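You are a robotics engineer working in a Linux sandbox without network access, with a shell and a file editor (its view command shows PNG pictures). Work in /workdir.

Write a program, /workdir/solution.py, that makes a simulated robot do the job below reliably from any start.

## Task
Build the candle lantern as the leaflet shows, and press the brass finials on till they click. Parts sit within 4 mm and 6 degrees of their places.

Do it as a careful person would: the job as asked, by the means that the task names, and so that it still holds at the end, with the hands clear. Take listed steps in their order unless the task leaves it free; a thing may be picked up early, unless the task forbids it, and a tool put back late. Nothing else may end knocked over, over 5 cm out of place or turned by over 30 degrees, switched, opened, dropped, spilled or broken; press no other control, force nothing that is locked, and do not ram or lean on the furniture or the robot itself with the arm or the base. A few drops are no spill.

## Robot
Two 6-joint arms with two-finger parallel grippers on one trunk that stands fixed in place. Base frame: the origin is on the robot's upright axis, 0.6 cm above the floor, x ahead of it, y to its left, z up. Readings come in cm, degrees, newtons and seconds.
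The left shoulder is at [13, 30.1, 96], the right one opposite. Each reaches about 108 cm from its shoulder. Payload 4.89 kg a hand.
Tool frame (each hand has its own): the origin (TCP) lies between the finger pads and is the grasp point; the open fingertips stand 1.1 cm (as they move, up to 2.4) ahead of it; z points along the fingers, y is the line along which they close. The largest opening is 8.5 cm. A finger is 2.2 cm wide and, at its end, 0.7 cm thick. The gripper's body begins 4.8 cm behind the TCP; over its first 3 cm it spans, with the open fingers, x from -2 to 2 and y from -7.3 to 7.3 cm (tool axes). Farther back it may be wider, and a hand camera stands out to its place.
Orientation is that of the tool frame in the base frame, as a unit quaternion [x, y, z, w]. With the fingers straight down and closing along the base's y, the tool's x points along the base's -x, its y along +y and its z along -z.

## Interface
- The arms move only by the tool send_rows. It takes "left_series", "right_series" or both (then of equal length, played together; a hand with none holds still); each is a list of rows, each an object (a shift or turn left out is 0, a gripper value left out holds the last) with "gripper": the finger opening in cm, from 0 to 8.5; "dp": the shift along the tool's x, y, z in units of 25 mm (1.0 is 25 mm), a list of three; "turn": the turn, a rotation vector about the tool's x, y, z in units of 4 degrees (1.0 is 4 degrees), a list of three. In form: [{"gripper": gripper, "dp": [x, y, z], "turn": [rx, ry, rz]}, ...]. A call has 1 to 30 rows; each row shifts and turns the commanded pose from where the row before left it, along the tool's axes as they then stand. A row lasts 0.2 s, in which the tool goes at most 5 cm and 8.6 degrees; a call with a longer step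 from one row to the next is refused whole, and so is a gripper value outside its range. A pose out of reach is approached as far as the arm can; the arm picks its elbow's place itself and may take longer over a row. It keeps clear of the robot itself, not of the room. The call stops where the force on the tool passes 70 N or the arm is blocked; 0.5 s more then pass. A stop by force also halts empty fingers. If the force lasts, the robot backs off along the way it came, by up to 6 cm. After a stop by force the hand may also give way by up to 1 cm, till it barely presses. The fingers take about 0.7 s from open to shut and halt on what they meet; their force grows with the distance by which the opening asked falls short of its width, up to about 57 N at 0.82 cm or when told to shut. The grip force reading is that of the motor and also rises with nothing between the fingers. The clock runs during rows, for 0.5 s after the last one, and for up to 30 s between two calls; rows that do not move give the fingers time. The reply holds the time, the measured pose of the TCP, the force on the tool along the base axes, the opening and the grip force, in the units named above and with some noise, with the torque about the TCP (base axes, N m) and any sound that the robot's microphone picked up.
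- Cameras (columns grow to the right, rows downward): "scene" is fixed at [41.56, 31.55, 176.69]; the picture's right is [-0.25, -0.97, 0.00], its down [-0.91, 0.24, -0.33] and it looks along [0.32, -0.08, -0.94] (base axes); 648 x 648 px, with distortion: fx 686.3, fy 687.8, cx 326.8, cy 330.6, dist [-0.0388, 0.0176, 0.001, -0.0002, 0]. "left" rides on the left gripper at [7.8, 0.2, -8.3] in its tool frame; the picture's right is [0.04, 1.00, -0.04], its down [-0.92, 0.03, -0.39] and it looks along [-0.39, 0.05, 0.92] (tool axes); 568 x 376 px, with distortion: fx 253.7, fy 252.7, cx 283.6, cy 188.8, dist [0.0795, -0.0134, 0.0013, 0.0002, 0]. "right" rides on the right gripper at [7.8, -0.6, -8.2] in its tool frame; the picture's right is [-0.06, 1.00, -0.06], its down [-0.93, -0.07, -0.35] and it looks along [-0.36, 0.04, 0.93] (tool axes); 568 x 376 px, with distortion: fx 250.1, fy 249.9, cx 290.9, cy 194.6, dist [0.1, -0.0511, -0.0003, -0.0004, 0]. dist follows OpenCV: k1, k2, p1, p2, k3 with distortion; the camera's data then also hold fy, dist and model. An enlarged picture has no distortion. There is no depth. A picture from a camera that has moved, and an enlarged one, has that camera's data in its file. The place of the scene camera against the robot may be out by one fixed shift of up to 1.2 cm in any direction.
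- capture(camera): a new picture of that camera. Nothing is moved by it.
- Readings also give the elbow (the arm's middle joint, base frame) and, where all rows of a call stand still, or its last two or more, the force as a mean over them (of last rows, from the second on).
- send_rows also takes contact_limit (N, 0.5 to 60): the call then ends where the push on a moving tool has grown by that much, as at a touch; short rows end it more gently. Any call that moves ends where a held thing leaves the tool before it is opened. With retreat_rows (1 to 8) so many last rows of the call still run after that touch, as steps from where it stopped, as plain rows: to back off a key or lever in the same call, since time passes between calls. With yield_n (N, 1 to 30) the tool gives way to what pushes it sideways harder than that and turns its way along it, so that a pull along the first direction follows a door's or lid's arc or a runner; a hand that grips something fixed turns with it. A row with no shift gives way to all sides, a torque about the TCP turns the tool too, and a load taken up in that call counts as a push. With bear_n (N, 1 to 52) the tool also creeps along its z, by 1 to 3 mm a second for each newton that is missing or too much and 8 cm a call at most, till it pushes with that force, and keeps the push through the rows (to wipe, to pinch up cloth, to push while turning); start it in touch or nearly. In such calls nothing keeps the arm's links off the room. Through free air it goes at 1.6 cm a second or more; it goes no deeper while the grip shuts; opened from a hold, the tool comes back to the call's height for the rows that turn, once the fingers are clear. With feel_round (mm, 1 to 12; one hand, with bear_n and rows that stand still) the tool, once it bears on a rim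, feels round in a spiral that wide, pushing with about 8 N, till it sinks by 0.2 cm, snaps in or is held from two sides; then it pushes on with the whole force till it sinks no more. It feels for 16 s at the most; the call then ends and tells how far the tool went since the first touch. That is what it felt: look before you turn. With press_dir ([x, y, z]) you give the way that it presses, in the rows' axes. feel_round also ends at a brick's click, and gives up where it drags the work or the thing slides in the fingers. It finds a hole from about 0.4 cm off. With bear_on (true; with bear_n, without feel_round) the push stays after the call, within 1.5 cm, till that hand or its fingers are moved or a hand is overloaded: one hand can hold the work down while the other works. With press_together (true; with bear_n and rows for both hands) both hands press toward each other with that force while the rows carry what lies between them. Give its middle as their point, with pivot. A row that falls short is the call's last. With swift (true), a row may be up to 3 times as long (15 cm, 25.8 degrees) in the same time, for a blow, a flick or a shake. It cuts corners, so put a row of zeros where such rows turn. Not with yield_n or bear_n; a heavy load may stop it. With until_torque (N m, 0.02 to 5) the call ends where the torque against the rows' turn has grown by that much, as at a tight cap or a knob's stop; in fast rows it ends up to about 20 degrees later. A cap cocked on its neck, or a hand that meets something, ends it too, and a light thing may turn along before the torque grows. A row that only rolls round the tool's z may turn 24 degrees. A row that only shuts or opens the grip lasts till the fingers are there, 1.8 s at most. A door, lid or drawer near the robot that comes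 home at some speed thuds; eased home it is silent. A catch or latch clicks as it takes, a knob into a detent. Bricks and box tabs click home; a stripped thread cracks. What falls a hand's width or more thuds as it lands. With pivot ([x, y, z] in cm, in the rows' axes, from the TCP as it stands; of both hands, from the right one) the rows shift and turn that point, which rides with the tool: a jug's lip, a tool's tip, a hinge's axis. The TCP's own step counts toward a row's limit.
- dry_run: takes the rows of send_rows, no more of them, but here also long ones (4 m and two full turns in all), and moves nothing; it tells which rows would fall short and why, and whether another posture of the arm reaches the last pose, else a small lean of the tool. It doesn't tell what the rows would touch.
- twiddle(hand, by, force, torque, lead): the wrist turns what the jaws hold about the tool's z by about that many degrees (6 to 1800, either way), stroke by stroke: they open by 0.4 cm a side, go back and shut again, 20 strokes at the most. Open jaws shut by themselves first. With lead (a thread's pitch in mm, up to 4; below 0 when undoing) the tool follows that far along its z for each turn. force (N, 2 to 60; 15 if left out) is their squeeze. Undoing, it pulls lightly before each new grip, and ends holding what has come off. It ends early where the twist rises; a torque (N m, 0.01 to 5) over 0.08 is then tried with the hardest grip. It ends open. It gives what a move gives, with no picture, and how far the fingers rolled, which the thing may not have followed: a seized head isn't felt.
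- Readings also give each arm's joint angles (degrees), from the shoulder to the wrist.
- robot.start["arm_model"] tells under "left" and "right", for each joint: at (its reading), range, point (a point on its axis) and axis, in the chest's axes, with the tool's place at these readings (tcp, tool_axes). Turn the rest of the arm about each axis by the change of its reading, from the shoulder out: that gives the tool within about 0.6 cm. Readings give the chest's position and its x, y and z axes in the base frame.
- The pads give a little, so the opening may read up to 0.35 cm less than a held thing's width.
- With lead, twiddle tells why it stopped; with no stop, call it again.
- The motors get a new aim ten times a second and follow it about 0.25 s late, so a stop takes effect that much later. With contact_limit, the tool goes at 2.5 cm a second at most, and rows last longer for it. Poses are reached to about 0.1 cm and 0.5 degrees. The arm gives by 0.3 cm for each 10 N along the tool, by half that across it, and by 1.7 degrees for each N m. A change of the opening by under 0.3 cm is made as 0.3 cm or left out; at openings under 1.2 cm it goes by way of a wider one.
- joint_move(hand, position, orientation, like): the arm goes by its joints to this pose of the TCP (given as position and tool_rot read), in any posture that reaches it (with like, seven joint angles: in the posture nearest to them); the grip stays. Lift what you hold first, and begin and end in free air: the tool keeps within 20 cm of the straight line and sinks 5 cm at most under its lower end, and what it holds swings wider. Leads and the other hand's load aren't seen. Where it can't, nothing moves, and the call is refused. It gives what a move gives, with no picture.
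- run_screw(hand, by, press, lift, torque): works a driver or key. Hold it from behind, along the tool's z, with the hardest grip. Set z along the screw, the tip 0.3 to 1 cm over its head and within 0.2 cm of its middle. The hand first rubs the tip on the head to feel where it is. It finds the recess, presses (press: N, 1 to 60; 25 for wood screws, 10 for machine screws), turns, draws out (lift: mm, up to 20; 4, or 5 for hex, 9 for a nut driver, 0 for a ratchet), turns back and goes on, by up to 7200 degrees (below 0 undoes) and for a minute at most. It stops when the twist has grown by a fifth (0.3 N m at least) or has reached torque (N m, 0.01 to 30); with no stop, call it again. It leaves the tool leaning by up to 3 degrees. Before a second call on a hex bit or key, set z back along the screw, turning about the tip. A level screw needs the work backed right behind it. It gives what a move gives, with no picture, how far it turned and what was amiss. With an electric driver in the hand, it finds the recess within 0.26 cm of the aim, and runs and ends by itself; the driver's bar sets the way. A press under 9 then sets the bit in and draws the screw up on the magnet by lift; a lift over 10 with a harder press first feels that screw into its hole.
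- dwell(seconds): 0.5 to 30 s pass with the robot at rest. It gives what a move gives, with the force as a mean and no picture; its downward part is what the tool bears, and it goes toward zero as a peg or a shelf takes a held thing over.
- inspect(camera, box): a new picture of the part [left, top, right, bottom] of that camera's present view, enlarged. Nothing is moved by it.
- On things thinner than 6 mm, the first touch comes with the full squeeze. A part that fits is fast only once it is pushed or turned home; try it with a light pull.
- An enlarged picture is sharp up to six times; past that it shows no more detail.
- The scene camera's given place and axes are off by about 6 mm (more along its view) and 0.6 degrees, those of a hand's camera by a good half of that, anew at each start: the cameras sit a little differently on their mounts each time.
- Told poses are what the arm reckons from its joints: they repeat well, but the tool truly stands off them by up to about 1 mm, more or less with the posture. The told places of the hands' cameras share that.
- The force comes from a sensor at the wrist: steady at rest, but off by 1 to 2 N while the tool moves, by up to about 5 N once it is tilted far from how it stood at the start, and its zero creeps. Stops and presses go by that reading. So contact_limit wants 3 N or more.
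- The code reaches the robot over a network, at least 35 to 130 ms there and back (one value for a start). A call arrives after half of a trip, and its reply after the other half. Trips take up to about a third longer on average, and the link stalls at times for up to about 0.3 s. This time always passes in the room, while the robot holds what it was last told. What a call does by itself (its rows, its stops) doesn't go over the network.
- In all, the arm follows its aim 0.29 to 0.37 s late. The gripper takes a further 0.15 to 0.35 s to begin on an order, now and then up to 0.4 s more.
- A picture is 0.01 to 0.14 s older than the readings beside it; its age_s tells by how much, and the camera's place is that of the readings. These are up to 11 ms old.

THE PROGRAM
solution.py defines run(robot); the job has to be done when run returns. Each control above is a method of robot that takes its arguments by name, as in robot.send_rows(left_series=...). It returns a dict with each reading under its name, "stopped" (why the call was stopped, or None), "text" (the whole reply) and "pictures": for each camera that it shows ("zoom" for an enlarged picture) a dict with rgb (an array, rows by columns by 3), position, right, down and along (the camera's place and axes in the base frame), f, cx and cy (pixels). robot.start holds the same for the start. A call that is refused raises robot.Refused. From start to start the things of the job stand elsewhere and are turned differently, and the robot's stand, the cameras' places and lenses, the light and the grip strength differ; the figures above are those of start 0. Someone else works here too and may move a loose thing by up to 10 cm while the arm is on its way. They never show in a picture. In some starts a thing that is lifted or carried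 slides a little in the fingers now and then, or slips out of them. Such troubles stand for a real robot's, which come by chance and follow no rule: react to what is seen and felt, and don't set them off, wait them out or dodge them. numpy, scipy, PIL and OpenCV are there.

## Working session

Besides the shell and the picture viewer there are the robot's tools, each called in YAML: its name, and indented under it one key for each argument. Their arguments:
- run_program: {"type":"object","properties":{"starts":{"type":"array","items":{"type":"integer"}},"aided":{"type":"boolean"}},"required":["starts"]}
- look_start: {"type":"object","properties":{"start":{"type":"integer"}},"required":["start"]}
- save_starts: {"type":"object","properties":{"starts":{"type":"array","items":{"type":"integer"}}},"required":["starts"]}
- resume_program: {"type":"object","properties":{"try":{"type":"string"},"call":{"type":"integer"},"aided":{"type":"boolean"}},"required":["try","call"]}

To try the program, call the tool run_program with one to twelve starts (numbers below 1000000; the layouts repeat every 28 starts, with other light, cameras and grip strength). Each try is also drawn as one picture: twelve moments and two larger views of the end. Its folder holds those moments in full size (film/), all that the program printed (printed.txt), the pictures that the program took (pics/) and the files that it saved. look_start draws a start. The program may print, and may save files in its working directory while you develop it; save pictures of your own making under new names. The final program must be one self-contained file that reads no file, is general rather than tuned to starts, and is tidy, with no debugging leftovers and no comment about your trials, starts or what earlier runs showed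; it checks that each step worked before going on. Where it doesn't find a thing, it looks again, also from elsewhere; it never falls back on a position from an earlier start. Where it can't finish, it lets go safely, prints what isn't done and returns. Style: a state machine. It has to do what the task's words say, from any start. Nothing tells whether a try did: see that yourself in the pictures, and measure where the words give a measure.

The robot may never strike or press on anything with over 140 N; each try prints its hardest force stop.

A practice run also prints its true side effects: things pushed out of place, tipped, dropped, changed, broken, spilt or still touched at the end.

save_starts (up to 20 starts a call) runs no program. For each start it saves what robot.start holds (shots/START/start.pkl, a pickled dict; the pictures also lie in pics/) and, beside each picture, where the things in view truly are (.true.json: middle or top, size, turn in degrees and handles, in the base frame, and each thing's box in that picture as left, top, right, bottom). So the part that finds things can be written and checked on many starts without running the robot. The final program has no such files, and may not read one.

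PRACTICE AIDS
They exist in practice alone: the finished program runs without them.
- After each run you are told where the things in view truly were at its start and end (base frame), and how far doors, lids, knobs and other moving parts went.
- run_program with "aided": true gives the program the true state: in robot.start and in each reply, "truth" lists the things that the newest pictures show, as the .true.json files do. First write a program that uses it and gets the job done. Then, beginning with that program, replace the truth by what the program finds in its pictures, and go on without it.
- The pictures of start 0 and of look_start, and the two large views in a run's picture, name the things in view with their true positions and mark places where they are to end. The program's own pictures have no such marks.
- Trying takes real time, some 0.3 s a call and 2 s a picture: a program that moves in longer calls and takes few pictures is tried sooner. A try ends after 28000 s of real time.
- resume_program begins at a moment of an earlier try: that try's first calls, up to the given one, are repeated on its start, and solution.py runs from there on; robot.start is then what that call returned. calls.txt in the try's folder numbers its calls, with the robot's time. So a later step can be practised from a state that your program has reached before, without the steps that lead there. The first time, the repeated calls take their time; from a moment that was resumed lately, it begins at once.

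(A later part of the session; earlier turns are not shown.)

run_program:
  starts: [1,2,3,4,5,6,7,8,37,10,11,12]

```text
start 1: the program ran to its end; ended at 36 s after 31 calls; force stops 0; side effects: none; picture: runs/009_start1/film.png
truly, at the start (base frame, cm): grooved post middle [90.6, 47.2, 83.5], turned -91.0 degrees; grooved post middle [90.5, 41.3, 83.5], turned -91.0 degrees; grooved post middle [84.3, 47.3, 83.5], turned -90.0 degrees; grooved post middle [84.2, 41.5, 83.5], turned -90.0 degrees; teal slat middle [90.0, -10.7, 78.8], turned -91.0 degrees; teal slat middle [83.4, -10.6, 78.8], turned -91.0 degrees; teal slat middle [73.5, -10.4, 78.0], turned -91.0 degrees; teal slat middle [76.0, 44.5, 79.0], turned -91.0 degrees; red slat middle [86.7, -10.6, 78.8], turned -91.0 degrees; red slat middle [80.1, -10.5, 78.8], turned -91.0 degrees; red slat middle [76.9, -10.5, 79.0], turned -91.0 degrees; red slat middle [72.5, 44.6, 78.0], turned -91.0 degrees; pillar candle middle [66.8, 34.6, 80.6], turned -123.0 degrees; lantern top middle [74.1, 3.4, 81.3], turned -91.0 degrees; brass finial middle [80.6, 38.1, 77.8], turned 78.0 degrees; brass finial middle [74.5, 27.8, 77.8], turned -26.0 degrees
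truly, at the end (base frame, cm): grooved post middle [90.6, 47.2, 83.5], turned -91.0 degrees; grooved post middle [90.5, 41.3, 83.5], turned -91.0 degrees; grooved post middle [84.3, 47.3, 83.5], turned -90.0 degrees; grooved post middle [84.2, 41.5, 83.5], turned -90.0 degrees; teal slat middle [90.0, -10.7, 78.8], turned -91.0 degrees; teal slat middle [83.4, -10.6, 78.8], turned -91.0 degrees; teal slat middle [73.5, -10.4, 78.0], turned -91.0 degrees; teal slat middle [76.0, 44.5, 79.0], turned -91.0 degrees; red slat middle [86.7, -10.6, 78.8], turned -91.0 degrees; red slat middle [80.1, -10.5, 78.8], turned -91.0 degrees; red slat middle [76.9, -10.5, 79.0], turned -91.0 degrees; red slat middle [72.5, 44.6, 78.0], turned -91.0 degrees; pillar candle middle [66.8, 34.6, 80.6], turned -123.0 degrees; lantern top middle [74.1, 3.4, 81.3], turned -91.0 degrees; brass finial middle [80.6, 38.1, 77.8], turned 78.0 degrees; brass finial middle [74.5, 27.8, 77.8], turned -26.0 degrees
base [86.34 18.2  79.13] -0.94 scale 0.9989 table 76.83 left
onlook [True, True]
{'scene': [-0.48, 0.41, -0.55, -0.18, 0.05, 0.41], 'right': [-0.25, -0.16, -0.15, -0.33, -0.12, -0.02], 'left': [-0.43, -0.17, -0.21, 0.32, 0.65, 0.23]} 26.5 35.6

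start 2: the program ran to its end; ended at 33 s after 31 calls; force stops 0; side effects: none; picture: runs/009_start2/film.png
truly, at the start (base frame, cm): grooved post middle [96.6, 29.6, 83.5], turned 77.0 degrees; grooved post middle [95.3, 23.8, 83.5], turned 77.0 degrees; grooved post middle [90.3, 31.0, 83.5], turned 77.0 degrees; grooved post middle [88.9, 25.2, 83.5], turned 77.0 degrees; teal slat middle [72.7, -26.2, 79.0], turned -103.0 degrees; teal slat middle [80.0, 30.3, 79.0], turned 77.0 degrees; teal slat middle [82.6, -28.5, 79.0], turned 77.0 degrees; teal slat middle [76.0, -27.0, 79.0], turned -103.0 degrees; red slat middle [83.3, 29.5, 79.0], turned 77.0 degrees; red slat middle [67.6, -27.0, 79.0], turned -99.0 degrees; red slat middle [85.9, -29.2, 79.0], turned -103.0 degrees; red slat middle [79.3, -27.7, 79.0], turned 77.0 degrees; pillar candle middle [85.1, 16.2, 80.6], turned -91.0 degrees; lantern top middle [69.5, -10.9, 81.3], turned 150.0 degrees; brass finial middle [85.8, 36.3, 77.7], turned 97.0 degrees; brass finial middle [73.2, 3.4, 77.7], turned -178.0 degrees
truly, at the end (base frame, cm): grooved post middle [96.6, 29.6, 83.5], turned 77.0 degrees; grooved post middle [95.3, 23.8, 83.5], turned 77.0 degrees; grooved post middle [90.3, 31.0, 83.5], turned 77.0 degrees; grooved post middle [88.9, 25.2, 83.5], turned 77.0 degrees; teal slat middle [72.7, -26.2, 79.0], turned -103.0 degrees; teal slat middle [80.0, 30.3, 79.0], turned 77.0 degrees; teal slat middle [82.6, -28.5, 79.0], turned 77.0 degrees; teal slat middle [76.0, -27.0, 79.0], turned -103.0 degrees; red slat middle [83.3, 29.5, 79.0], turned 77.0 degrees; red slat middle [67.6, -27.0, 79.0], turned -99.0 degrees; red slat middle [85.9, -29.2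, 79.0], turned -103.0 degrees; red slat middle [79.3, -27.7, 79.0], turned 77.0 degrees; pillar candle middle [85.1, 16.2, 80.6], turned -91.0 degrees; lantern top middle [69.5, -10.9, 81.3], turned 150.0 degrees; brass finial middle [85.8, 36.3, 77.7], turned 97.0 degrees; brass finial middle [73.2, 3.4, 77.7], turned -178.0 degrees
base [86.1   1.25 79.  ] -12.71 scale 1.0294 table 76.63 left
onlook [True, True]
{'scene': [0.39, -0.4, -0.07, -0.14, 0.08, -0.43], 'right': [0.0, 0.49, 0.34, 0.22, -0.0, -0.14], 'left': [0.2, -0.18, 0.29, 0.48, 0.38, 0.22]} 21.8 31.8

start 3: the program ran to its end; ended at 32 s after 31 calls; force stops 0; side effects: none; picture: runs/009_start3/film.png
truly, at the start (base frame, cm): grooved post middle [93.5, 29.5, 83.3], turned 84.0 degrees; grooved post middle [92.6, 23.9, 83.3], turned 81.0 degrees; grooved post middle [87.4, 30.5, 83.3], turned 81.0 degrees; grooved post middle [86.5, 24.9, 83.3], turned 81.0 degrees; teal slat middle [74.2, -24.7, 79.0], turned -99.0 degrees; teal slat middle [83.7, -26.2, 79.0], turned -99.0 degrees; teal slat middle [77.4, -25.2, 79.0], turned -99.0 degrees; teal slat middle [80.9, 28.6, 79.0], turned 81.0 degrees; red slat middle [80.5, -25.7, 79.0], turned -99.0 degrees; red slat middle [69.3, -24.4, 79.0], turned -104.0 degrees; red slat middle [86.9, -26.8, 79.0], turned -99.0 degrees; red slat middle [77.7, 29.2, 79.0], turned 81.0 degrees; pillar candle middle [88.4, 44.0, 78.1], turned 173.0 degrees; lantern top middle [71.3, -10.5, 81.2], turned 160.0 degrees; brass finial middle [88.2, 18.7, 77.8], turned 124.0 degrees; brass finial middle [72.7, -1.3, 77.8], turned -50.0 degrees
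truly, at the end (base frame, cm): grooved post middle [93.5, 29.5, 83.3], turned 84.0 degrees; grooved post middle [92.6, 23.9, 83.3], turned 81.0 degrees; grooved post middle [87.4, 30.5, 83.3], turned 81.0 degrees; grooved post middle [86.5, 24.9, 83.3], turned 81.0 degrees; teal slat middle [74.2, -24.7, 79.0], turned -99.0 degrees; teal slat middle [83.7, -26.2, 79.0], turned -99.0 degrees; teal slat middle [77.4, -25.2, 79.0], turned -99.0 degrees; teal slat middle [80.9, 28.6, 79.0], turned 81.0 degrees; red slat middle [80.5, -25.7, 79.0], turned -99.0 degrees; red slat middle [69.3, -24.4, 79.0], turned -104.0 degrees; red slat middle [86.9, -26.8, 79.0], turned -99.0 degrees; red slat middle [77.7, 29.2, 79.0], turned 81.0 degrees; pillar candle middle [88.4, 44.0, 78.1], turned 173.0 degrees; lantern top middle [71.3, -10.5, 81.2], turned 160.0 degrees; brass finial middle [88.2, 18.7, 77.8], turned 124.0 degrees; brass finial middle [72.7, -1.3, 77.8], turned -50.0 degrees
base [85.26  2.05 79.11] -9.07 scale 0.9759 table 76.86 left
onlook [True, True]
{'scene': [-0.32, -0.31, -0.61, -0.01, -0.28, 0.23], 'right': [-0.1, 0.13, 0.27, 0.06, 0.38, -0.28], 'left': [-0.07, -0.08, -0.09, 0.24, 0.13, 0.3]} 21.4 31.1

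start 4: the program ran to its end; ended at 30 s after 31 calls; force stops 0; side effects: none; picture: runs/009_start4/film.png
truly, at the start (base frame, cm): grooved post middle [86.5, 47.2, 84.6], turned 92.0 degrees; grooved post middle [86.7, 41.3, 84.6], turned 88.0 degrees; grooved post middle [80.0, 46.9, 84.6], turned -84.0 degrees; grooved post middle [80.3, 41.0, 84.6], turned 92.0 degrees; teal slat middle [91.4, -12.0, 80.1], turned 92.0 degrees; teal slat middle [70.4, 43.6, 80.1], turned 92.0 degrees; teal slat middle [77.9, -12.5, 80.1], turned 92.0 degrees; teal slat middle [88.0, -12.1, 80.1], turned 92.0 degrees; red slat middle [81.3, -12.4, 80.1], turned -88.0 degrees; red slat middle [75.5, 42.6, 80.1], turned -81.0 degrees; red slat middle [74.6, -12.6, 80.1], turned -88.0 degrees; red slat middle [84.7, -12.2, 80.1], turned 92.0 degrees; pillar candle middle [66.0, 42.6, 81.7], turned 2.0 degrees; lantern top middle [70.0, 2.3, 82.4], turned 116.0 degrees; brass finial middle [90.2, 34.7, 78.9], turned 166.0 degrees; brass finial middle [68.4, 29.9, 78.9], turned -172.0 degrees
truly, at the end (base frame, cm): grooved post middle [86.5, 47.2, 84.6], turned 92.0 degrees; grooved post middle [86.7, 41.3, 84.6], turned 88.0 degrees; grooved post middle [80.0, 46.9, 84.6], turned -84.0 degrees; grooved post middle [80.3, 41.0, 84.6], turned 92.0 degrees; teal slat middle [91.4, -12.0, 80.1], turned 92.0 degrees; teal slat middle [70.4, 43.6, 80.1], turned 92.0 degrees; teal slat middle [77.9, -12.5, 80.1], turned 92.0 degrees; teal slat middle [88.0, -12.1, 80.1], turned 92.0 degrees; red slat middle [81.3, -12.4, 80.1], turned -88.0 degrees; red slat middle [75.5, 42.6, 80.1], turned -81.0 degrees; red slat middle [74.6, -12.6, 80.1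], turned -88.0 degrees; red slat middle [84.7, -12.2, 80.1], turned 92.0 degrees; pillar candle middle [66.0, 42.6, 81.7], turned 2.0 degrees; lantern top middle [70.0, 2.3, 82.4], turned 116.0 degrees; brass finial middle [90.2, 34.7, 78.9], turned 166.0 degrees; brass finial middle [68.4, 29.9, 78.9], turned -172.0 degrees
base [83.82 17.39 80.19] 2.62 scale 1.0241 table 77.84 left
onlook [True, True]
{'scene': [0.24, -0.28, -0.28, -0.67, -0.39, -0.24], 'right': [-0.14, 0.3, -0.24, 0.12, 0.31, -0.3], 'left': [0.33, -0.26, 0.11, -0.2, 0.36, -0.06]} 22.5 29.8

start 5: the program ran to its end; ended at 29 s after 31 calls; force stops 0; side effects: none; picture: runs/009_start5/film.png
truly, at the start (base frame, cm): grooved post middle [91.5, 27.7, 83.3], turned -97.0 degrees; grooved post middle [90.7, 22.1, 83.3], turned 82.0 degrees; grooved post middle [85.4, 28.6, 83.3], turned 82.0 degrees; grooved post middle [84.6, 23.0, 83.3], turned -100.0 degrees; red slat middle [82.5, -28.1, 79.0], turned 82.0 degrees; red slat middle [69.8, -26.3, 79.0], turned -98.0 degrees; red slat middle [78.9, 26.7, 79.0], turned -98.0 degrees; red slat middle [73.0, -26.8, 79.0], turned -98.0 degrees; teal slat middle [74.1, 25.8, 79.0], turned -115.0 degrees; teal slat middle [76.2, -27.2, 79.0], turned -98.0 degrees; teal slat middle [79.3, -27.7, 79.0], turned 82.0 degrees; teal slat middle [87.3, -28.2, 79.0], turned -97.0 degrees; pillar candle middle [69.2, 24.8, 80.5], turned 166.0 degrees; lantern top middle [68.9, -13.6, 81.2], turned 81.0 degrees; brass finial middle [83.4, 14.8, 77.8], turned 18.0 degrees; brass finial middle [78.9, 10.3, 78.1], turned 107.0 degrees
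truly, at the end (base frame, cm): grooved post middle [91.5, 27.7, 83.3], turned -97.0 degrees; grooved post middle [90.7, 22.1, 83.3], turned 82.0 degrees; grooved post middle [85.4, 28.6, 83.3], turned 82.0 degrees; grooved post middle [84.6, 23.0, 83.3], turned -100.0 degrees; red slat middle [82.5, -28.1, 79.0], turned 82.0 degrees; red slat middle [69.8, -26.3, 79.0], turned -98.0 degrees; red slat middle [78.9, 26.7, 79.0], turned -98.0 degrees; red slat middle [73.0, -26.8, 79.0], turned -98.0 degrees; teal slat middle [74.1, 25.8, 79.0], turned -115.0 degrees; teal slat middle [76.2, -27.2, 79.0], turned -98.0 degrees; teal slat middle [79.3, -27.7, 79.0], turned 82.0 degrees; teal slat middle [87.3, -28.2, 79.0], turned -97.0 degrees; pillar candle middle [69.2, 24.8, 80.5], turned 166.0 degrees; lantern top middle [68.9, -13.6, 81.2], turned 81.0 degrees; brass finial middle [83.4, 14.8, 77.8], turned 18.0 degrees; brass finial middle [78.9, 10.3, 78.1], turned 107.0 degrees
base [8.37e+01 7.00e-02 7.90e+01] -8.28 scale 0.9779 table 76.75 left
onlook [True, True]
{'scene': [-0.31, 0.17, -0.53, -0.63, 0.29, 0.35], 'right': [-0.56, 0.14, 0.33, 0.33, 0.26, 0.04], 'left': [0.07, 0.19, -0.16, 0.1, 0.0, 0.72]} 19.2 28.1

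start 6: the program ran to its end; ended at 32 s after 31 calls; force stops 0; side effects: none; picture: runs/009_start6/film.png
truly, at the start (base frame, cm): grooved post middle [88.3, 50.3, 82.7], turned 91.0 degrees; grooved post middle [88.4, 44.7, 82.7], turned 91.0 degrees; grooved post middle [82.2, 50.2, 82.7], turned 91.0 degrees; grooved post middle [82.3, 44.6, 82.7], turned 91.0 degrees; red slat middle [91.7, -5.8, 78.4], turned 91.0 degrees; red slat middle [72.9, 47.2, 78.4], turned 91.0 degrees; red slat middle [85.3, -6.0, 78.4], turned -89.0 degrees; red slat middle [75.7, -6.1, 78.4], turned 91.0 degrees; teal slat middle [88.5, -5.9, 78.4], turned 91.0 degrees; teal slat middle [82.1, -6.0, 78.4], turned -89.0 degrees; teal slat middle [78.9, -6.1, 78.4], turned 91.0 degrees; teal slat middle [76.1, 47.3, 78.4], turned 91.0 degrees; pillar candle middle [66.9, 48.0, 80.0], turned -166.0 degrees; lantern top middle [72.3, 6.9, 80.6], turned 22.0 degrees; brass finial middle [92.9, 42.7, 77.3], turned -51.0 degrees; brass finial middle [79.8, 33.4, 77.3], turned 126.0 degrees
truly, at the end (base frame, cm): grooved post middle [88.3, 50.3, 82.7], turned 91.0 degrees; grooved post middle [88.4, 44.7, 82.7], turned 91.0 degrees; grooved post middle [82.2, 50.2, 82.7], turned 91.0 degrees; grooved post middle [82.3, 44.6, 82.7], turned 91.0 degrees; red slat middle [91.7, -5.8, 78.4], turned 91.0 degrees; red slat middle [72.9, 47.2, 78.4], turned 91.0 degrees; red slat middle [85.3, -6.0, 78.4], turned -89.0 degrees; red slat middle [75.7, -6.1, 78.4], turned 91.0 degrees; teal slat middle [88.5, -5.9, 78.4], turned 91.0 degrees; teal slat middle [82.1, -6.0, 78.4], turned -89.0 degrees; teal slat middle [78.9, -6.1, 78.4], turned 91.0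 degrees; teal slat middle [76.1, 47.3, 78.4], turned 91.0 degrees; pillar candle middle [66.9, 48.0, 80.0], turned -166.0 degrees; lantern top middle [72.3, 6.9, 80.6], turned 22.0 degrees; brass finial middle [92.9, 42.7, 77.3], turned -51.0 degrees; brass finial middle [79.8, 33.4, 77.3], turned 126.0 degrees
base [85.02 21.99 78.51] 1.09 scale 0.97 table 76.28 left
onlook [True, True]
{'scene': [0.08, -0.19, -0.21, 0.23, 0.25, 0.09], 'right': [0.1, -0.03, -0.19, 0.13, 0.18, -0.19], 'left': [0.11, -0.14, -1.09, 0.11, -0.02, -0.11]} 23.8 31.5

start 7: the program ran to its end; ended at 32 s after 30 calls; force stops 0; side effects: none; picture: runs/009_start7/film.png
truly, at the start (base frame, cm): grooved post middle [83.3, 61.4, 83.7], turned 94.0 degrees; grooved post middle [83.8, 55.4, 83.7], turned 94.0 degrees; grooved post middle [76.9, 60.9, 83.7], turned 94.0 degrees; grooved post middle [77.3, 54.9, 83.7], turned -84.0 degrees; teal slat middle [81.0, 2.8, 79.2], turned -95.0 degrees; teal slat middle [83.4, 1.7, 79.2], turned 94.0 degrees; teal slat middle [88.2, 0.3, 79.2], turned -84.0 degrees; teal slat middle [70.6, 57.4, 79.2], turned 94.0 degrees; red slat middle [73.3, 1.0, 79.2], turned -86.0 degrees; red slat middle [90.2, 2.2, 79.2], turned -86.0 degrees; red slat middle [76.7, 1.2, 79.2], turned 94.0 degrees; red slat middle [65.1, 57.0, 79.2], turned 95.0 degrees; pillar candle middle [67.0, 64.3, 80.8], turned -174.0 degrees; lantern top middle [69.1, 13.7, 81.5], turned 132.0 degrees; brass finial middle [80.9, 48.6, 77.9], turned -123.0 degrees; brass finial middle [70.4, 39.5, 77.9], turned 62.0 degrees
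truly, at the end (base frame, cm): grooved post middle [83.3, 61.4, 83.7], turned 94.0 degrees; grooved post middle [83.8, 55.4, 83.7], turned 94.0 degrees; grooved post middle [76.9, 60.9, 83.7], turned 94.0 degrees; grooved post middle [77.3, 54.9, 83.7], turned -84.0 degrees; teal slat middle [81.0, 2.8, 79.2], turned -95.0 degrees; teal slat middle [83.4, 1.7, 79.2], turned 94.0 degrees; teal slat middle [88.2, 0.3, 79.2], turned -84.0 degrees; teal slat middle [70.6, 57.4, 79.2], turned 94.0 degrees; red slat middle [73.3, 1.0, 79.2], turned -86.0 degrees; red slat middle [90.2, 2.2, 79.2], turned -86.0 degrees; red slat middle [76.7, 1.2, 79.2], turned 94.0 degrees; red slat middle [65.1, 57.0, 79.2], turned 95.0 degrees; pillar candle middle [67.0, 64.3, 80.8], turned -174.0 degrees; lantern top middle [69.1, 13.7, 81.5], turned 132.0 degrees; brass finial middle [80.9, 48.6, 77.9], turned -123.0 degrees; brass finial middle [70.4, 39.5, 77.9], turned 62.0 degrees
base [81.56 31.25 79.31] 4.18 scale 1.0241 table 76.96 left
onlook [True, True]
{'scene': [-0.02, 0.14, -1.55, -0.15, 0.16, 0.45], 'right': [-0.07, -0.28, -0.05, 0.0, -0.1, -0.08], 'left': [-0.25, 0.18, -0.52, -0.17, -0.16, -0.0]} 30.4 3.0

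start 8: the program ran to its end; ended at 30 s after 30 calls; force stops 0; side effects: none; picture: runs/009_start8/film.png
truly, at the start (base frame, cm): grooved post middle [72.1, 76.7, 84.9], turned 105.0 degrees; grooved post middle [73.6, 70.9, 84.9], turned 105.0 degrees; grooved post middle [65.8, 75.0, 84.9], turned 105.0 degrees; grooved post middle [67.3, 69.3, 84.9], turned 105.0 degrees; teal slat middle [76.7, 16.3, 80.3], turned 105.0 degrees; teal slat middle [79.4, 19.0, 80.3], turned -77.0 degrees; teal slat middle [74.9, 15.6, 80.3], turned 104.0 degrees; teal slat middle [60.3, 70.5, 80.3], turned 105.0 degrees; red slat middle [86.0, 20.3, 80.3], turned 102.0 degrees; red slat middle [83.2, 18.0, 80.3], turned -75.0 degrees; red slat middle [89.8, 19.8, 80.3], turned 105.0 degrees; red slat middle [55.7, 68.1, 80.3], turned 94.0 degrees; pillar candle middle [74.1, 62.3, 81.9], turned -106.0 degrees; lantern top middle [66.9, 28.7, 82.7], turned 121.0 degrees; brass finial middle [67.2, 62.4, 79.1], turned -28.0 degrees; brass finial middle [61.5, 45.9, 79.1], turned 42.0 degrees
truly, at the end (base frame, cm): grooved post middle [72.1, 76.7, 84.9], turned 105.0 degrees; grooved post middle [73.6, 70.9, 84.9], turned 105.0 degrees; grooved post middle [65.8, 75.0, 84.9], turned 105.0 degrees; grooved post middle [67.3, 69.3, 84.9], turned 105.0 degrees; teal slat middle [76.7, 16.3, 80.3], turned 105.0 degrees; teal slat middle [79.4, 19.0, 80.3], turned -77.0 degrees; teal slat middle [74.9, 15.6, 80.3], turned 104.0 degrees; teal slat middle [60.3, 70.5, 80.3], turned 105.0 degrees; red slat middle [86.0, 20.3, 80.3], turned 102.0 degrees; red slat middle [83.2, 18.0, 80.3], turned -75.0 degrees; red slat middle [89.8, 19.8,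 80.3], turned 105.0 degrees; red slat middle [55.7, 68.1, 80.3], turned 94.0 degrees; pillar candle middle [74.1, 62.3, 81.9], turned -106.0 degrees; lantern top middle [66.9, 28.7, 82.7], turned 121.0 degrees; brass finial middle [67.2, 62.4, 79.1], turned -28.0 degrees; brass finial middle [61.5, 45.9, 79.1], turned 42.0 degrees
base [75.92 46.77 80.46] 14.88 scale 1.0261 table 78.1 left
onlook [True, True]
{'scene': [-0.17, -0.35, -1.51, 0.35, -0.54, 0.32], 'right': [-0.12, -0.24, -0.39, -0.24, -0.04, 0.19], 'left': [-0.01, -0.36, 0.22, 0.2, 0.11, 0.37]} 29.1 4.0

start 37: the program ran to its end; ended at 39 s after 31 calls; force stops 0; side effects: none; picture: runs/009_start37/film.png
truly, at the start (base frame, cm): grooved post middle [96.5, 38.5, 84.8], turned 80.0 degrees; grooved post middle [95.4, 32.6, 84.8], turned 80.0 degrees; grooved post middle [90.1, 39.6, 84.8], turned 80.0 degrees; grooved post middle [89.0, 33.7, 84.8], turned 80.0 degrees; teal slat middle [88.2, -20.8, 80.2], turned 80.0 degrees; teal slat middle [78.2, -19.0, 80.2], turned -100.0 degrees; teal slat middle [74.8, -18.3, 80.2], turned 80.0 degrees; teal slat middle [83.2, 37.9, 80.2], turned -100.0 degrees; red slat middle [83.4, -20.2, 80.2], turned 81.0 degrees; red slat middle [81.5, -19.6, 80.2], turned -100.0 degrees; red slat middle [69.9, -17.3, 80.2], turned 75.0 degrees; red slat middle [79.8, 38.5, 80.2], turned 80.0 degrees; pillar candle middle [72.7, 23.3, 81.9], turned 123.0 degrees; lantern top middle [73.1, -4.6, 82.6], turned 177.0 degrees; brass finial middle [97.3, 26.6, 79.0], turned 116.0 degrees; brass finial middle [78.7, 23.2, 79.0], turned 32.0 degrees
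truly, at the end (base frame, cm): grooved post middle [96.5, 38.5, 84.8], turned 80.0 degrees; grooved post middle [95.4, 32.6, 84.8], turned 80.0 degrees; grooved post middle [90.1, 39.6, 84.8], turned 80.0 degrees; grooved post middle [89.0, 33.7, 84.8], turned 80.0 degrees; teal slat middle [88.2, -20.8, 80.2], turned 80.0 degrees; teal slat middle [78.2, -19.0, 80.2], turned -100.0 degrees; teal slat middle [74.8, -18.3, 80.2], turned 80.0 degrees; teal slat middle [83.2, 37.9, 80.2], turned -100.0 degrees; red slat middle [83.4, -20.2, 80.2], turned 81.0 degrees; red slat middle [81.5, -19.6, 80.2], turned -100.0 degrees; red slat middle [69.9, -17.3, 80.2], turned 75.0 degrees; red slat middle [79.8, 38.5, 80.2], turned 80.0 degrees; pillar candle middle [72.7, 23.3, 81.9], turned 123.0 degrees; lantern top middle [73.1, -4.6, 82.6], turned 177.0 degrees; brass finial middle [97.3, 26.6, 79.0], turned 116.0 degrees; brass finial middle [78.7, 23.2, 79.0], turned 32.0 degrees
base [87.13  9.63 80.35] -10.65 scale 1.0312 table 77.98 left
onlook [True, True]
{'scene': [-0.24, -0.12, -0.98, -0.23, 0.28, 0.23], 'right': [-0.13, 0.22, -0.85, -0.04, 0.03, 0.21], 'left': [0.28, -0.22, 0.63, 0.17, -0.13, 0.32]} 30.0 38.2

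start 10: the program ran to its end; ended at 31 s after 31 calls; force stops 0; side effects: none; picture: runs/009_start10/film.png
truly, at the start (base frame, cm): grooved post middle [95.9, 37.2, 84.1], turned 81.0 degrees; grooved post middle [95.0, 31.7, 84.1], turned -13.0 degrees; grooved post middle [89.9, 38.1, 84.1], turned -9.0 degrees; grooved post middle [89.1, 32.6, 84.1], turned 169.0 degrees; teal slat middle [86.5, -16.2, 79.8], turned -100.0 degrees; teal slat middle [83.5, 36.3, 79.8], turned -99.0 degrees; teal slat middle [71.6, -16.5, 79.8], turned 81.0 degrees; teal slat middle [80.4, 36.8, 79.8], turned -99.0 degrees; red slat middle [89.4, -18.3, 79.8], turned -99.0 degrees; red slat middle [83.0, -18.6, 79.8], turned -100.0 degrees; red slat middle [76.9, -16.3, 79.8], turned 81.0 degrees; red slat middle [81.4, -15.4, 79.8], turned -112.0 degrees; pillar candle middle [70.1, 30.3, 81.3], turned 24.0 degrees; lantern top middle [73.2, -3.7, 82.0], turned 88.0 degrees; brass finial middle [100.6, 31.5, 78.6], turned -70.0 degrees; brass finial middle [79.6, 24.0, 78.6], turned -123.0 degrees
truly, at the end (base frame, cm): grooved post middle [95.9, 37.2, 84.1], turned 81.0 degrees; grooved post middle [95.0, 31.7, 84.1], turned -13.0 degrees; grooved post middle [89.9, 38.1, 84.1], turned -9.0 degrees; grooved post middle [89.1, 32.6, 84.1], turned 169.0 degrees; teal slat middle [86.5, -16.2, 79.8], turned -100.0 degrees; teal slat middle [83.5, 36.3, 79.8], turned -99.0 degrees; teal slat middle [71.6, -16.5, 79.8], turned 81.0 degrees; teal slat middle [80.4, 36.8, 79.8], turned -99.0 degrees; red slat middle [89.4, -18.3, 79.8], turned -99.0 degrees; red slat middle [83.0, -18.6, 79.8], turned -100.0 degrees; red slat middle [76.9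, -16.3, 79.8], turned 81.0 degrees; red slat middle [81.4, -15.4, 79.8], turned -112.0 degrees; pillar candle middle [70.1, 30.3, 81.3], turned 24.0 degrees; lantern top middle [73.2, -3.7, 82.0], turned 88.0 degrees; brass finial middle [100.6, 31.5, 78.6], turned -70.0 degrees; brass finial middle [79.6, 24.0, 78.6], turned -123.0 degrees
base [87.83 10.16 79.92] -9.07 scale 0.9623 table 77.71 left
onlook [True, True]
{'scene': [0.83, -0.23, -0.58, 0.02, 0.19, 0.15], 'right': [-0.46, -0.21, -0.4, -0.21, 0.11, 0.23], 'left': [-0.04, -0.47, -0.1, 0.31, -0.07, -0.04]} 22.2 30.7

start 11: the program ran to its end; ended at 32 s after 30 calls; force stops 0; side effects: none; picture: runs/009_start11/film.png
truly, at the start (base frame, cm): grooved post middle [84.4, 64.1, 83.7], turned 96.0 degrees; grooved post middle [85.0, 58.4, 83.7], turned 96.0 degrees; grooved post middle [78.2, 63.4, 83.7], turned -82.0 degrees; grooved post middle [78.9, 57.8, 83.7], turned 96.0 degrees; red slat middle [86.5, 7.5, 79.4], turned 96.0 degrees; red slat middle [72.4, 59.9, 79.4], turned -84.0 degrees; red slat middle [89.7, 7.8, 79.4], turned 96.0 degrees; red slat middle [69.3, 59.6, 79.4], turned 96.0 degrees; teal slat middle [92.9, 8.2, 79.4], turned 96.0 degrees; teal slat middle [80.1, 6.8, 79.4], turned 96.0 degrees; teal slat middle [76.9, 6.4, 79.4], turned 96.0 degrees; teal slat middle [83.3, 7.1, 79.4], turned -84.0 degrees; pillar candle middle [83.0, 48.1, 80.9], turned 117.0 degrees; lantern top middle [72.3, 20.1, 81.6], turned -130.0 degrees; brass finial middle [72.9, 52.8, 78.5], turned 133.0 degrees; brass finial middle [73.7, 44.0, 78.2], turned 24.0 degrees
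truly, at the end (base frame, cm): grooved post middle [84.4, 64.1, 83.7], turned 96.0 degrees; grooved post middle [85.0, 58.4, 83.7], turned 96.0 degrees; grooved post middle [78.2, 63.4, 83.7], turned -82.0 degrees; grooved post middle [78.9, 57.8, 83.7], turned 96.0 degrees; red slat middle [86.5, 7.5, 79.4], turned 96.0 degrees; red slat middle [72.4, 59.9, 79.4], turned -84.0 degrees; red slat middle [89.7, 7.8, 79.4], turned 96.0 degrees; red slat middle [69.3, 59.6, 79.4], turned 96.0 degrees; teal slat middle [92.9, 8.2, 79.4], turned 96.0 degrees; teal slat middle [80.1, 6.8, 79.4], turned 96.0 degrees; teal slat middle [76.9, 6.4, 79.4], turned 96.0 degrees; teal slat middle [83.3, 7.1, 79.4], turned -84.0 degrees; pillar candle middle [83.0, 48.1, 80.9], turned 117.0 degrees; lantern top middle [72.3, 20.1, 81.6], turned -130.0 degrees; brass finial middle [72.9, 52.8, 78.5], turned 133.0 degrees; brass finial middle [73.7, 44.0, 78.2], turned 24.0 degrees
base [83.71 35.43 79.5 ] 6.25 scale 0.9761 table 77.25 left
onlook [True, True]
{'scene': [0.22, -0.37, -0.6, 0.13, 0.07, 0.53], 'right': [-0.3, -0.43, -0.56, 0.46, -0.18, -0.09], 'left': [0.06, -0.03, -0.62, 0.14, 0.16, 0.02]} 30.5 4.1

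start 12: the program ran to its end; ended at 36 s after 31 calls; force stops 0; side effects: none; picture: runs/009_start12/film.png
truly, at the start (base frame, cm): grooved post middle [92.5, 42.1, 84.0], turned 177.0 degrees; grooved post middle [91.9, 36.5, 84.0], turned 84.0 degrees; grooved post middle [86.5, 42.7, 84.0], turned 84.0 degrees; grooved post middle [85.9, 37.1, 84.0], turned 80.0 degrees; teal slat middle [77.0, 40.9, 79.7], turned 84.0 degrees; teal slat middle [89.0, -13.7, 79.7], turned 84.0 degrees; teal slat middle [79.5, -12.7, 79.7], turned 84.0 degrees; teal slat middle [80.2, 40.6, 79.7], turned 84.0 degrees; red slat middle [85.8, -13.4, 79.7], turned 84.0 degrees; red slat middle [82.7, -13.0, 79.7], turned -96.0 degrees; red slat middle [76.3, -12.4, 79.7], turned 84.0 degrees; red slat middle [73.2, -12.0, 79.7], turned -96.0 degrees; pillar candle middle [87.9, 26.7, 81.2], turned 73.0 degrees; lantern top middle [73.6, 0.7, 81.9], turned -100.0 degrees; brass finial middle [87.5, 47.3, 78.6], turned -152.0 degrees; brass finial middle [78.0, 26.5, 78.8], turned -86.0 degrees
truly, at the end (base frame, cm): grooved post middle [92.5, 42.1, 84.0], turned 177.0 degrees; grooved post middle [91.9, 36.5, 84.0], turned 84.0 degrees; grooved post middle [86.5, 42.7, 84.0], turned 84.0 degrees; grooved post middle [85.9, 37.1, 84.0], turned 80.0 degrees; teal slat middle [77.0, 40.9, 79.7], turned 84.0 degrees; teal slat middle [89.0, -13.7, 79.7], turned 84.0 degrees; teal slat middle [79.5, -12.7, 79.7], turned 84.0 degrees; teal slat middle [80.2, 40.6, 79.7], turned 84.0 degrees; red slat middle [85.8, -13.4, 79.7], turned 84.0 degrees; red slat middle [82.7, -13.0, 79.7], turned -96.0 degrees; red slat middle [76.3, -12.4, 79.7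], turned 84.0 degrees; red slat middle [73.2, -12.0, 79.7], turned -96.0 degrees; pillar candle middle [87.9, 26.7, 81.2], turned 73.0 degrees; lantern top middle [73.6, 0.7, 81.9], turned -100.0 degrees; brass finial middle [87.5, 47.3, 78.6], turned -152.0 degrees; brass finial middle [78.0, 26.5, 78.8], turned -86.0 degrees
base [85.84 14.75 79.95] -5.81 scale 0.9585 table 77.75 left
onlook [True, True]
{'scene': [0.64, -0.36, 0.73, 0.09, 0.04, -0.5], 'right': [-0.12, -0.3, 0.58, -0.12, -0.1, 0.22], 'left': [0.3, 0.24, 0.03, 0.47, -0.06, 0.13]} 26.9 35.5
```

```bash
cd /workdir && ls runs
```

```text
002_start0
005_start0
006_start0
007_start0
008_start0
009_start1
009_start10
009_start11
009_start12
009_start2
009_start3
009_start37
009_start4
009_start5
009_start6
009_start7
009_start8
```

run_program:
  starts: [13,14,15,16,17,57]

```text
start 13: the program ran to its end; ended at 31 s after 31 calls; force stops 0; side effects: none; picture: runs/010_start13/film.png
truly, at the start (base frame, cm): grooved post middle [96.4, 25.0, 83.7], turned 77.0 degrees; grooved post middle [95.0, 19.3, 83.7], turned 77.0 degrees; grooved post middle [90.2, 26.4, 83.7], turned 77.0 degrees; grooved post middle [88.9, 20.7, 83.7], turned 77.0 degrees; teal slat middle [72.6, -29.5, 79.3], turned -103.0 degrees; teal slat middle [79.1, -31.0, 79.3], turned 77.0 degrees; teal slat middle [69.4, -28.7, 79.3], turned 77.0 degrees; teal slat middle [78.5, 25.9, 79.3], turned -104.0 degrees; red slat middle [82.3, -31.7, 79.3], turned 77.0 degrees; red slat middle [75.8, -31.6, 79.3], turned 73.0 degrees; red slat middle [85.6, -32.5, 79.3], turned -103.0 degrees; red slat middle [81.8, 24.1, 79.3], turned -108.0 degrees; pillar candle middle [72.7, 27.7, 80.8], turned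 130.0 degrees; lantern top middle [69.2, -14.9, 81.6], turned 92.0 degrees; brass finial middle [94.4, 30.3, 78.1], turned -152.0 degrees; brass finial middle [75.3, 4.2, 78.1], turned 139.0 degrees
truly, at the end (base frame, cm): grooved post middle [96.4, 25.0, 83.7], turned 77.0 degrees; grooved post middle [95.0, 19.3, 83.7], turned 77.0 degrees; grooved post middle [90.2, 26.4, 83.7], turned 77.0 degrees; grooved post middle [88.9, 20.7, 83.7], turned 77.0 degrees; teal slat middle [72.6, -29.5, 79.3], turned -103.0 degrees; teal slat middle [79.1, -31.0, 79.3], turned 77.0 degrees; teal slat middle [69.4, -28.7, 79.3], turned 77.0 degrees; teal slat middle [78.5, 25.9, 79.3], turned -104.0 degrees; red slat middle [82.3, -31.7, 79.3], turned 77.0 degrees; red slat middle [75.8, -31.6, 79.3], turned 73.0 degrees; red slat middle [85.6, -32.5, 79.3], turned -103.0 degrees; red slat middle [81.8, 24.1, 79.3], turned -108.0 degrees; pillar candle middle [72.7, 27.7, 80.8], turned 130.0 degrees; lantern top middle [69.2, -14.9, 81.6], turned 92.0 degrees; brass finial middle [94.4, 30.3, 78.1], turned -152.0 degrees; brass finial middle [75.3, 4.2, 78.1], turned 139.0 degrees
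base [86.04 -2.69 79.4 ] -13.08 scale 1.0104 table 77.08 left
onlook [True, True]
{'scene': [-0.12, -0.55, -1.18, 0.09, 0.44, 0.17], 'right': [-0.08, -0.04, -0.23, 0.02, 0.02, -0.08], 'left': [0.29, -0.39, 0.01, -0.01, 0.03, 0.2]} 20.2 30.5

start 14: the program ran to its end; ended at 33 s after 31 calls; force stops 0; side effects: none; picture: runs/010_start14/film.png
truly, at the start (base frame, cm): grooved post middle [81.3, 55.3, 84.6], turned 97.0 degrees; grooved post middle [82.0, 49.6, 84.6], turned -84.0 degrees; grooved post middle [75.1, 54.5, 84.6], turned -170.0 degrees; grooved post middle [75.8, 48.9, 84.6], turned -86.0 degrees; teal slat middle [64.0, 49.5, 80.3], turned -83.0 degrees; teal slat middle [71.4, 50.2, 80.3], turned -69.0 degrees; teal slat middle [74.6, -2.9, 80.3], turned 97.0 degrees; teal slat middle [87.4, -1.3, 80.3], turned 97.0 degrees; red slat middle [84.2, -1.7, 80.3], turned -83.0 degrees; red slat middle [79.7, -1.7, 80.3], turned 97.0 degrees; red slat middle [77.8, -2.5, 80.3], turned 97.0 degrees; red slat middle [90.6, -0.9, 80.3], turned -83.0 degrees; pillar candle middle [84.9, 61.6, 81.8], turned -71.0 degrees; lantern top middle [69.4, 8.9, 82.5], turned 39.0 degrees; brass finial middle [68.3, 42.7, 79.1], turned 16.0 degrees; brass finial middle [69.6, 33.7, 79.1], turned -131.0 degrees
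truly, at the end (base frame, cm): grooved post middle [81.3, 55.3, 84.6], turned 97.0 degrees; grooved post middle [82.0, 49.6, 84.6], turned -84.0 degrees; grooved post middle [75.1, 54.5, 84.6], turned -170.0 degrees; grooved post middle [75.8, 48.9, 84.6], turned -86.0 degrees; teal slat middle [64.0, 49.5, 80.3], turned -83.0 degrees; teal slat middle [71.4, 50.2, 80.3], turned -69.0 degrees; teal slat middle [74.6, -2.9, 80.3], turned 97.0 degrees; teal slat middle [87.4, -1.3, 80.3], turned 97.0 degrees; red slat middle [84.2, -1.7, 80.3], turned -83.0 degrees; red slat middle [79.7, -1.7, 80.3], turned 97.0 degrees; red slat middle [77.8, -2.5, 80.3], turned 97.0 degrees; red slat middle [90.6, -0.9, 80.3], turned -83.0 degrees; pillar candle middle [84.9, 61.6, 81.8], turned -71.0 degrees; lantern top middle [69.4, 8.9, 82.5], turned 39.0 degrees; brass finial middle [68.3, 42.7, 79.1], turned 16.0 degrees; brass finial middle [69.6, 33.7, 79.1], turned -131.0 degrees
base [81.04 26.57 80.46] 7.07 scale 0.9802 table 78.2 left
onlook [True, True]
{'scene': [-0.07, -0.62, -1.52, 0.22, -0.03, -0.14], 'right': [-0.25, -0.19, 1.1, -0.02, 0.2, 0.32], 'left': [0.04, -0.04, -0.58, -0.04, 0.12, 0.05]} 25.9 32.9

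start 15: the program ran to its end; ended at 41 s after 31 calls; force stops 0; side effects: none; picture: runs/010_start15/film.png
truly, at the start (base frame, cm): grooved post middle [77.4, 69.2, 83.6], turned 98.0 degrees; grooved post middle [78.2, 63.6, 83.6], turned 98.0 degrees; grooved post middle [71.4, 68.3, 83.6], turned 98.0 degrees; grooved post middle [72.2, 62.8, 83.6], turned -81.0 degrees; teal slat middle [89.0, 14.6, 79.4], turned 96.0 degrees; teal slat middle [81.3, 13.5, 79.4], turned 98.0 degrees; teal slat middle [78.2, 13.0, 79.4], turned -82.0 degrees; teal slat middle [84.5, 13.9, 79.4], turned -82.0 degrees; red slat middle [65.8, 64.7, 79.4], turned -82.0 degrees; red slat middle [70.1, 12.4, 79.4], turned -81.0 degrees; red slat middle [75.1, 12.6, 79.4], turned 98.0 degrees; red slat middle [62.6, 64.2, 79.4], turned 98.0 degrees; pillar candle middle [90.9, 70.1, 78.4], turned -84.0 degrees; lantern top middle [68.6, 25.5, 81.5], turned 87.0 degrees; brass finial middle [66.8, 58.4, 78.2], turned -172.0 degrees; brass finial middle [69.1, 34.9, 78.2], turned 64.0 degrees
truly, at the end (base frame, cm): grooved post middle [77.4, 69.2, 83.6], turned 98.0 degrees; grooved post middle [78.2, 63.6, 83.6], turned 98.0 degrees; grooved post middle [71.4, 68.3, 83.6], turned 98.0 degrees; grooved post middle [72.2, 62.8, 83.6], turned -81.0 degrees; teal slat middle [89.0, 14.6, 79.4], turned 96.0 degrees; teal slat middle [81.3, 13.5, 79.4], turned 98.0 degrees; teal slat middle [78.2, 13.0, 79.4], turned -82.0 degrees; teal slat middle [84.5, 13.9, 79.4], turned -82.0 degrees; red slat middle [65.8, 64.7, 79.4], turned -82.0 degrees; red slat middle [70.1, 12.4, 79.4], turned -81.0 degrees; red slat middle [75.1, 12.6, 79.4], turned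 98.0 degrees; red slat middle [62.6, 64.2, 79.4], turned 98.0 degrees; pillar candle middle [90.9, 70.1, 78.4], turned -84.0 degrees; lantern top middle [68.6, 25.5, 81.5], turned 87.0 degrees; brass finial middle [66.8, 58.4, 78.2], turned -172.0 degrees; brass finial middle [69.1, 34.9, 78.2], turned 64.0 degrees
base [77.62 40.88 79.46] 8.09 scale 0.959 table 77.26 left
onlook [True, True]
{'scene': [0.02, -0.26, -0.98, -0.05, 0.45, -0.0], 'right': [0.0, -0.4, 0.4, 0.01, -0.21, -0.17], 'left': [-0.39, 0.01, 0.28, 0.23, -0.05, 0.06]} 40.4 4.0

start 16: the program ran to its end; ended at 31 s after 31 calls; force stops 0; side effects: none; picture: runs/010_start16/film.png
truly, at the start (base frame, cm): grooved post middle [99.9, 32.2, 83.7], turned 83.0 degrees; grooved post middle [98.7, 26.5, 83.7], turned 78.0 degrees; grooved post middle [93.8, 33.5, 83.7], turned 78.0 degrees; grooved post middle [92.6, 27.8, 83.7], turned 78.0 degrees; teal slat middle [82.4, 35.1, 79.3], turned -113.0 degrees; teal slat middle [84.2, -23.3, 79.3], turned 78.0 degrees; teal slat middle [87.1, 31.9, 79.3], turned -102.0 degrees; teal slat middle [77.8, -22.0, 79.3], turned 78.0 degrees; red slat middle [87.4, -24.0, 79.3], turned 78.0 degrees; red slat middle [81.0, -22.7, 79.3], turned 78.0 degrees; red slat middle [74.6, -21.4, 79.3], turned -102.0 degrees; red slat middle [90.6, -24.7, 79.3], turned -102.0 degrees; pillar candle middle [79.2, 26.3, 80.8], turned -27.0 degrees; lantern top middle [74.8, -7.5, 81.5], turned 152.0 degrees; brass finial middle [84.6, 25.3, 78.1], turned -57.0 degrees; brass finial middle [85.2, 16.8, 78.1], turned -177.0 degrees
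truly, at the end (base frame, cm): grooved post middle [99.9, 32.2, 83.7], turned 83.0 degrees; grooved post middle [98.7, 26.5, 83.7], turned 78.0 degrees; grooved post middle [93.8, 33.5, 83.7], turned 78.0 degrees; grooved post middle [92.6, 27.8, 83.7], turned 78.0 degrees; teal slat middle [82.4, 35.1, 79.3], turned -113.0 degrees; teal slat middle [84.2, -23.3, 79.3], turned 78.0 degrees; teal slat middle [87.1, 31.9, 79.3], turned -102.0 degrees; teal slat middle [77.8, -22.0, 79.3], turned 78.0 degrees; red slat middle [87.4, -24.0, 79.3], turned 78.0 degrees; red slat middle [81.0, -22.7, 79.3], turned 78.0 degrees; red slat middle [74.6, -21.4, 79.3], turned -102.0 degrees; red slat middle [90.6, -24.7, 79.3], turned -102.0 degrees; pillar candle middle [79.2, 26.3, 80.8], turned -27.0 degrees; lantern top middle [74.8, -7.5, 81.5], turned 152.0 degrees; brass finial middle [84.6, 25.3, 78.1], turned -57.0 degrees; brass finial middle [85.2, 16.8, 78.1], turned -177.0 degrees
base [90.32  4.81 79.37] -11.49 scale 0.9947 table 77.08 left
onlook [True, True]
{'scene': [0.28, -0.62, -1.11, 0.59, -0.14, -0.32], 'right': [-0.12, -0.17, 0.43, -0.46, 0.48, -0.26], 'left': [0.18, 0.13, -0.29, -0.02, -0.15, -0.09]} 19.9 30.1

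start 17: the program ran to its end; ended at 29 s after 30 calls; force stops 0; side effects: none; picture: runs/010_start17/film.png
truly, at the start (base frame, cm): grooved post middle [81.1, 59.4, 83.8], turned 10.0 degrees; grooved post middle [81.8, 53.8, 83.8], turned -174.0 degrees; grooved post middle [74.9, 58.6, 83.8], turned 97.0 degrees; grooved post middle [75.7, 53.0, 83.8], turned 97.0 degrees; red slat middle [76.0, -0.3, 79.4], turned -76.0 degrees; red slat middle [81.2, 2.0, 79.4], turned 97.0 degrees; red slat middle [84.4, 2.5, 79.4], turned -83.0 degrees; red slat middle [63.7, 55.8, 79.4], turned 109.0 degrees; teal slat middle [90.8, 3.3, 79.4], turned 97.0 degrees; teal slat middle [78.0, 1.6, 79.4], turned -83.0 degrees; teal slat middle [67.7, 56.6, 79.4], turned -70.0 degrees; teal slat middle [87.6, 2.9, 79.4], turned 97.0 degrees; pillar candle middle [83.6, 42.7, 81.0], turned -25.0 degrees; lantern top middle [69.7, 15.6, 81.7], turned 71.0 degrees; brass finial middle [73.8, 62.3, 78.3], turned 43.0 degrees; brass finial middle [70.7, 27.4, 78.3], turned -33.0 degrees
truly, at the end (base frame, cm): grooved post middle [81.1, 59.4, 83.8], turned 10.0 degrees; grooved post middle [81.8, 53.8, 83.8], turned -174.0 degrees; grooved post middle [74.9, 58.6, 83.8], turned 97.0 degrees; grooved post middle [75.7, 53.0, 83.8], turned 97.0 degrees; red slat middle [76.0, -0.3, 79.4], turned -76.0 degrees; red slat middle [81.2, 2.0, 79.4], turned 97.0 degrees; red slat middle [84.4, 2.5, 79.4], turned -83.0 degrees; red slat middle [63.7, 55.8, 79.4], turned 109.0 degrees; teal slat middle [90.8, 3.3, 79.4], turned 97.0 degrees; teal slat middle [78.0, 1.6, 79.4], turned -83.0 degrees; teal slat middle [67.7, 56.6, 79.4], turned -70.0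 degrees; teal slat middle [87.6, 2.9, 79.4], turned 97.0 degrees; pillar candle middle [83.6, 42.7, 81.0], turned -25.0 degrees; lantern top middle [69.7, 15.6, 81.7], turned 71.0 degrees; brass finial middle [73.8, 62.3, 78.3], turned 43.0 degrees; brass finial middle [70.7, 27.4, 78.3], turned -33.0 degrees
base [80.99 30.69 79.63] 7.27 scale 0.9793 table 77.38 left
onlook [True, True]
{'scene': [0.84, -0.63, -0.96, 0.14, 0.21, 0.61], 'right': [0.0, 0.08, -0.75, 0.23, -0.18, 0.02], 'left': [0.16, -0.31, -0.95, 0.0, 0.03, -0.0]} 28.4 2.8

start 57: the program ran to its end; ended at 32 s after 31 calls; force stops 0; side effects: none; picture: runs/010_start57/film.png
truly, at the start (base frame, cm): grooved post middle [90.7, 47.2, 83.5], turned -90.0 degrees; grooved post middle [90.5, 41.3, 83.5], turned -91.0 degrees; grooved post middle [84.4, 47.3, 83.5], turned -90.0 degrees; grooved post middle [84.3, 41.5, 83.5], turned -91.0 degrees; teal slat middle [90.1, -10.7, 78.8], turned -91.0 degrees; teal slat middle [83.5, -10.6, 78.8], turned -91.0 degrees; teal slat middle [73.5, -10.4, 78.0], turned -91.0 degrees; teal slat middle [77.2, 44.5, 79.9], turned -91.0 degrees; red slat middle [86.8, -10.6, 78.8], turned -91.0 degrees; red slat middle [80.2, -10.5, 78.8], turned -91.0 degrees; red slat middle [77.0, -10.5, 79.0], turned -91.0 degrees; red slat middle [74.7, 44.5, 79.0], turned -91.0 degrees; pillar candle middle [66.8, 34.6, 80.6], turned -123.0 degrees; lantern top middle [74.1, 3.4, 81.3], turned -91.0 degrees; brass finial middle [80.6, 38.0, 77.8], turned 80.0 degrees; brass finial middle [75.1, 27.7, 77.8], turned -154.0 degrees
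truly, at the end (base frame, cm): grooved post middle [90.7, 47.2, 83.5], turned -90.0 degrees; grooved post middle [90.5, 41.3, 83.5], turned -91.0 degrees; grooved post middle [84.4, 47.3, 83.5], turned -90.0 degrees; grooved post middle [84.3, 41.5, 83.5], turned -91.0 degrees; teal slat middle [90.1, -10.7, 78.8], turned -91.0 degrees; teal slat middle [83.5, -10.6, 78.8], turned -91.0 degrees; teal slat middle [73.5, -10.4, 78.0], turned -91.0 degrees; teal slat middle [77.2, 44.5, 79.9], turned -91.0 degrees; red slat middle [86.8, -10.6, 78.8], turned -91.0 degrees; red slat middle [80.2, -10.5, 78.8], turned -91.0 degrees; red slat middle [77.0, -10.5, 79.0], turned -91.0 degrees; red slat middle [74.7, 44.5, 79.0], turned -91.0 degrees; pillar candle middle [66.8, 34.6, 80.6], turned -123.0 degrees; lantern top middle [74.1, 3.4, 81.3], turned -91.0 degrees; brass finial middle [80.6, 38.0, 77.8], turned 80.0 degrees; brass finial middle [75.1, 27.7, 77.8], turned -154.0 degrees
base [86.31 18.2  79.05] -0.95 scale 0.9985 table 76.75 left
onlook [True, True]
{'scene': [0.19, -0.38, 0.13, -0.24, -0.11, 0.09], 'right': [-0.22, -0.16, -0.03, -0.28, 0.57, 0.11], 'left': [-0.23, -0.15, -0.72, -0.07, 0.23, 0.21]} 22.2 31.0
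```

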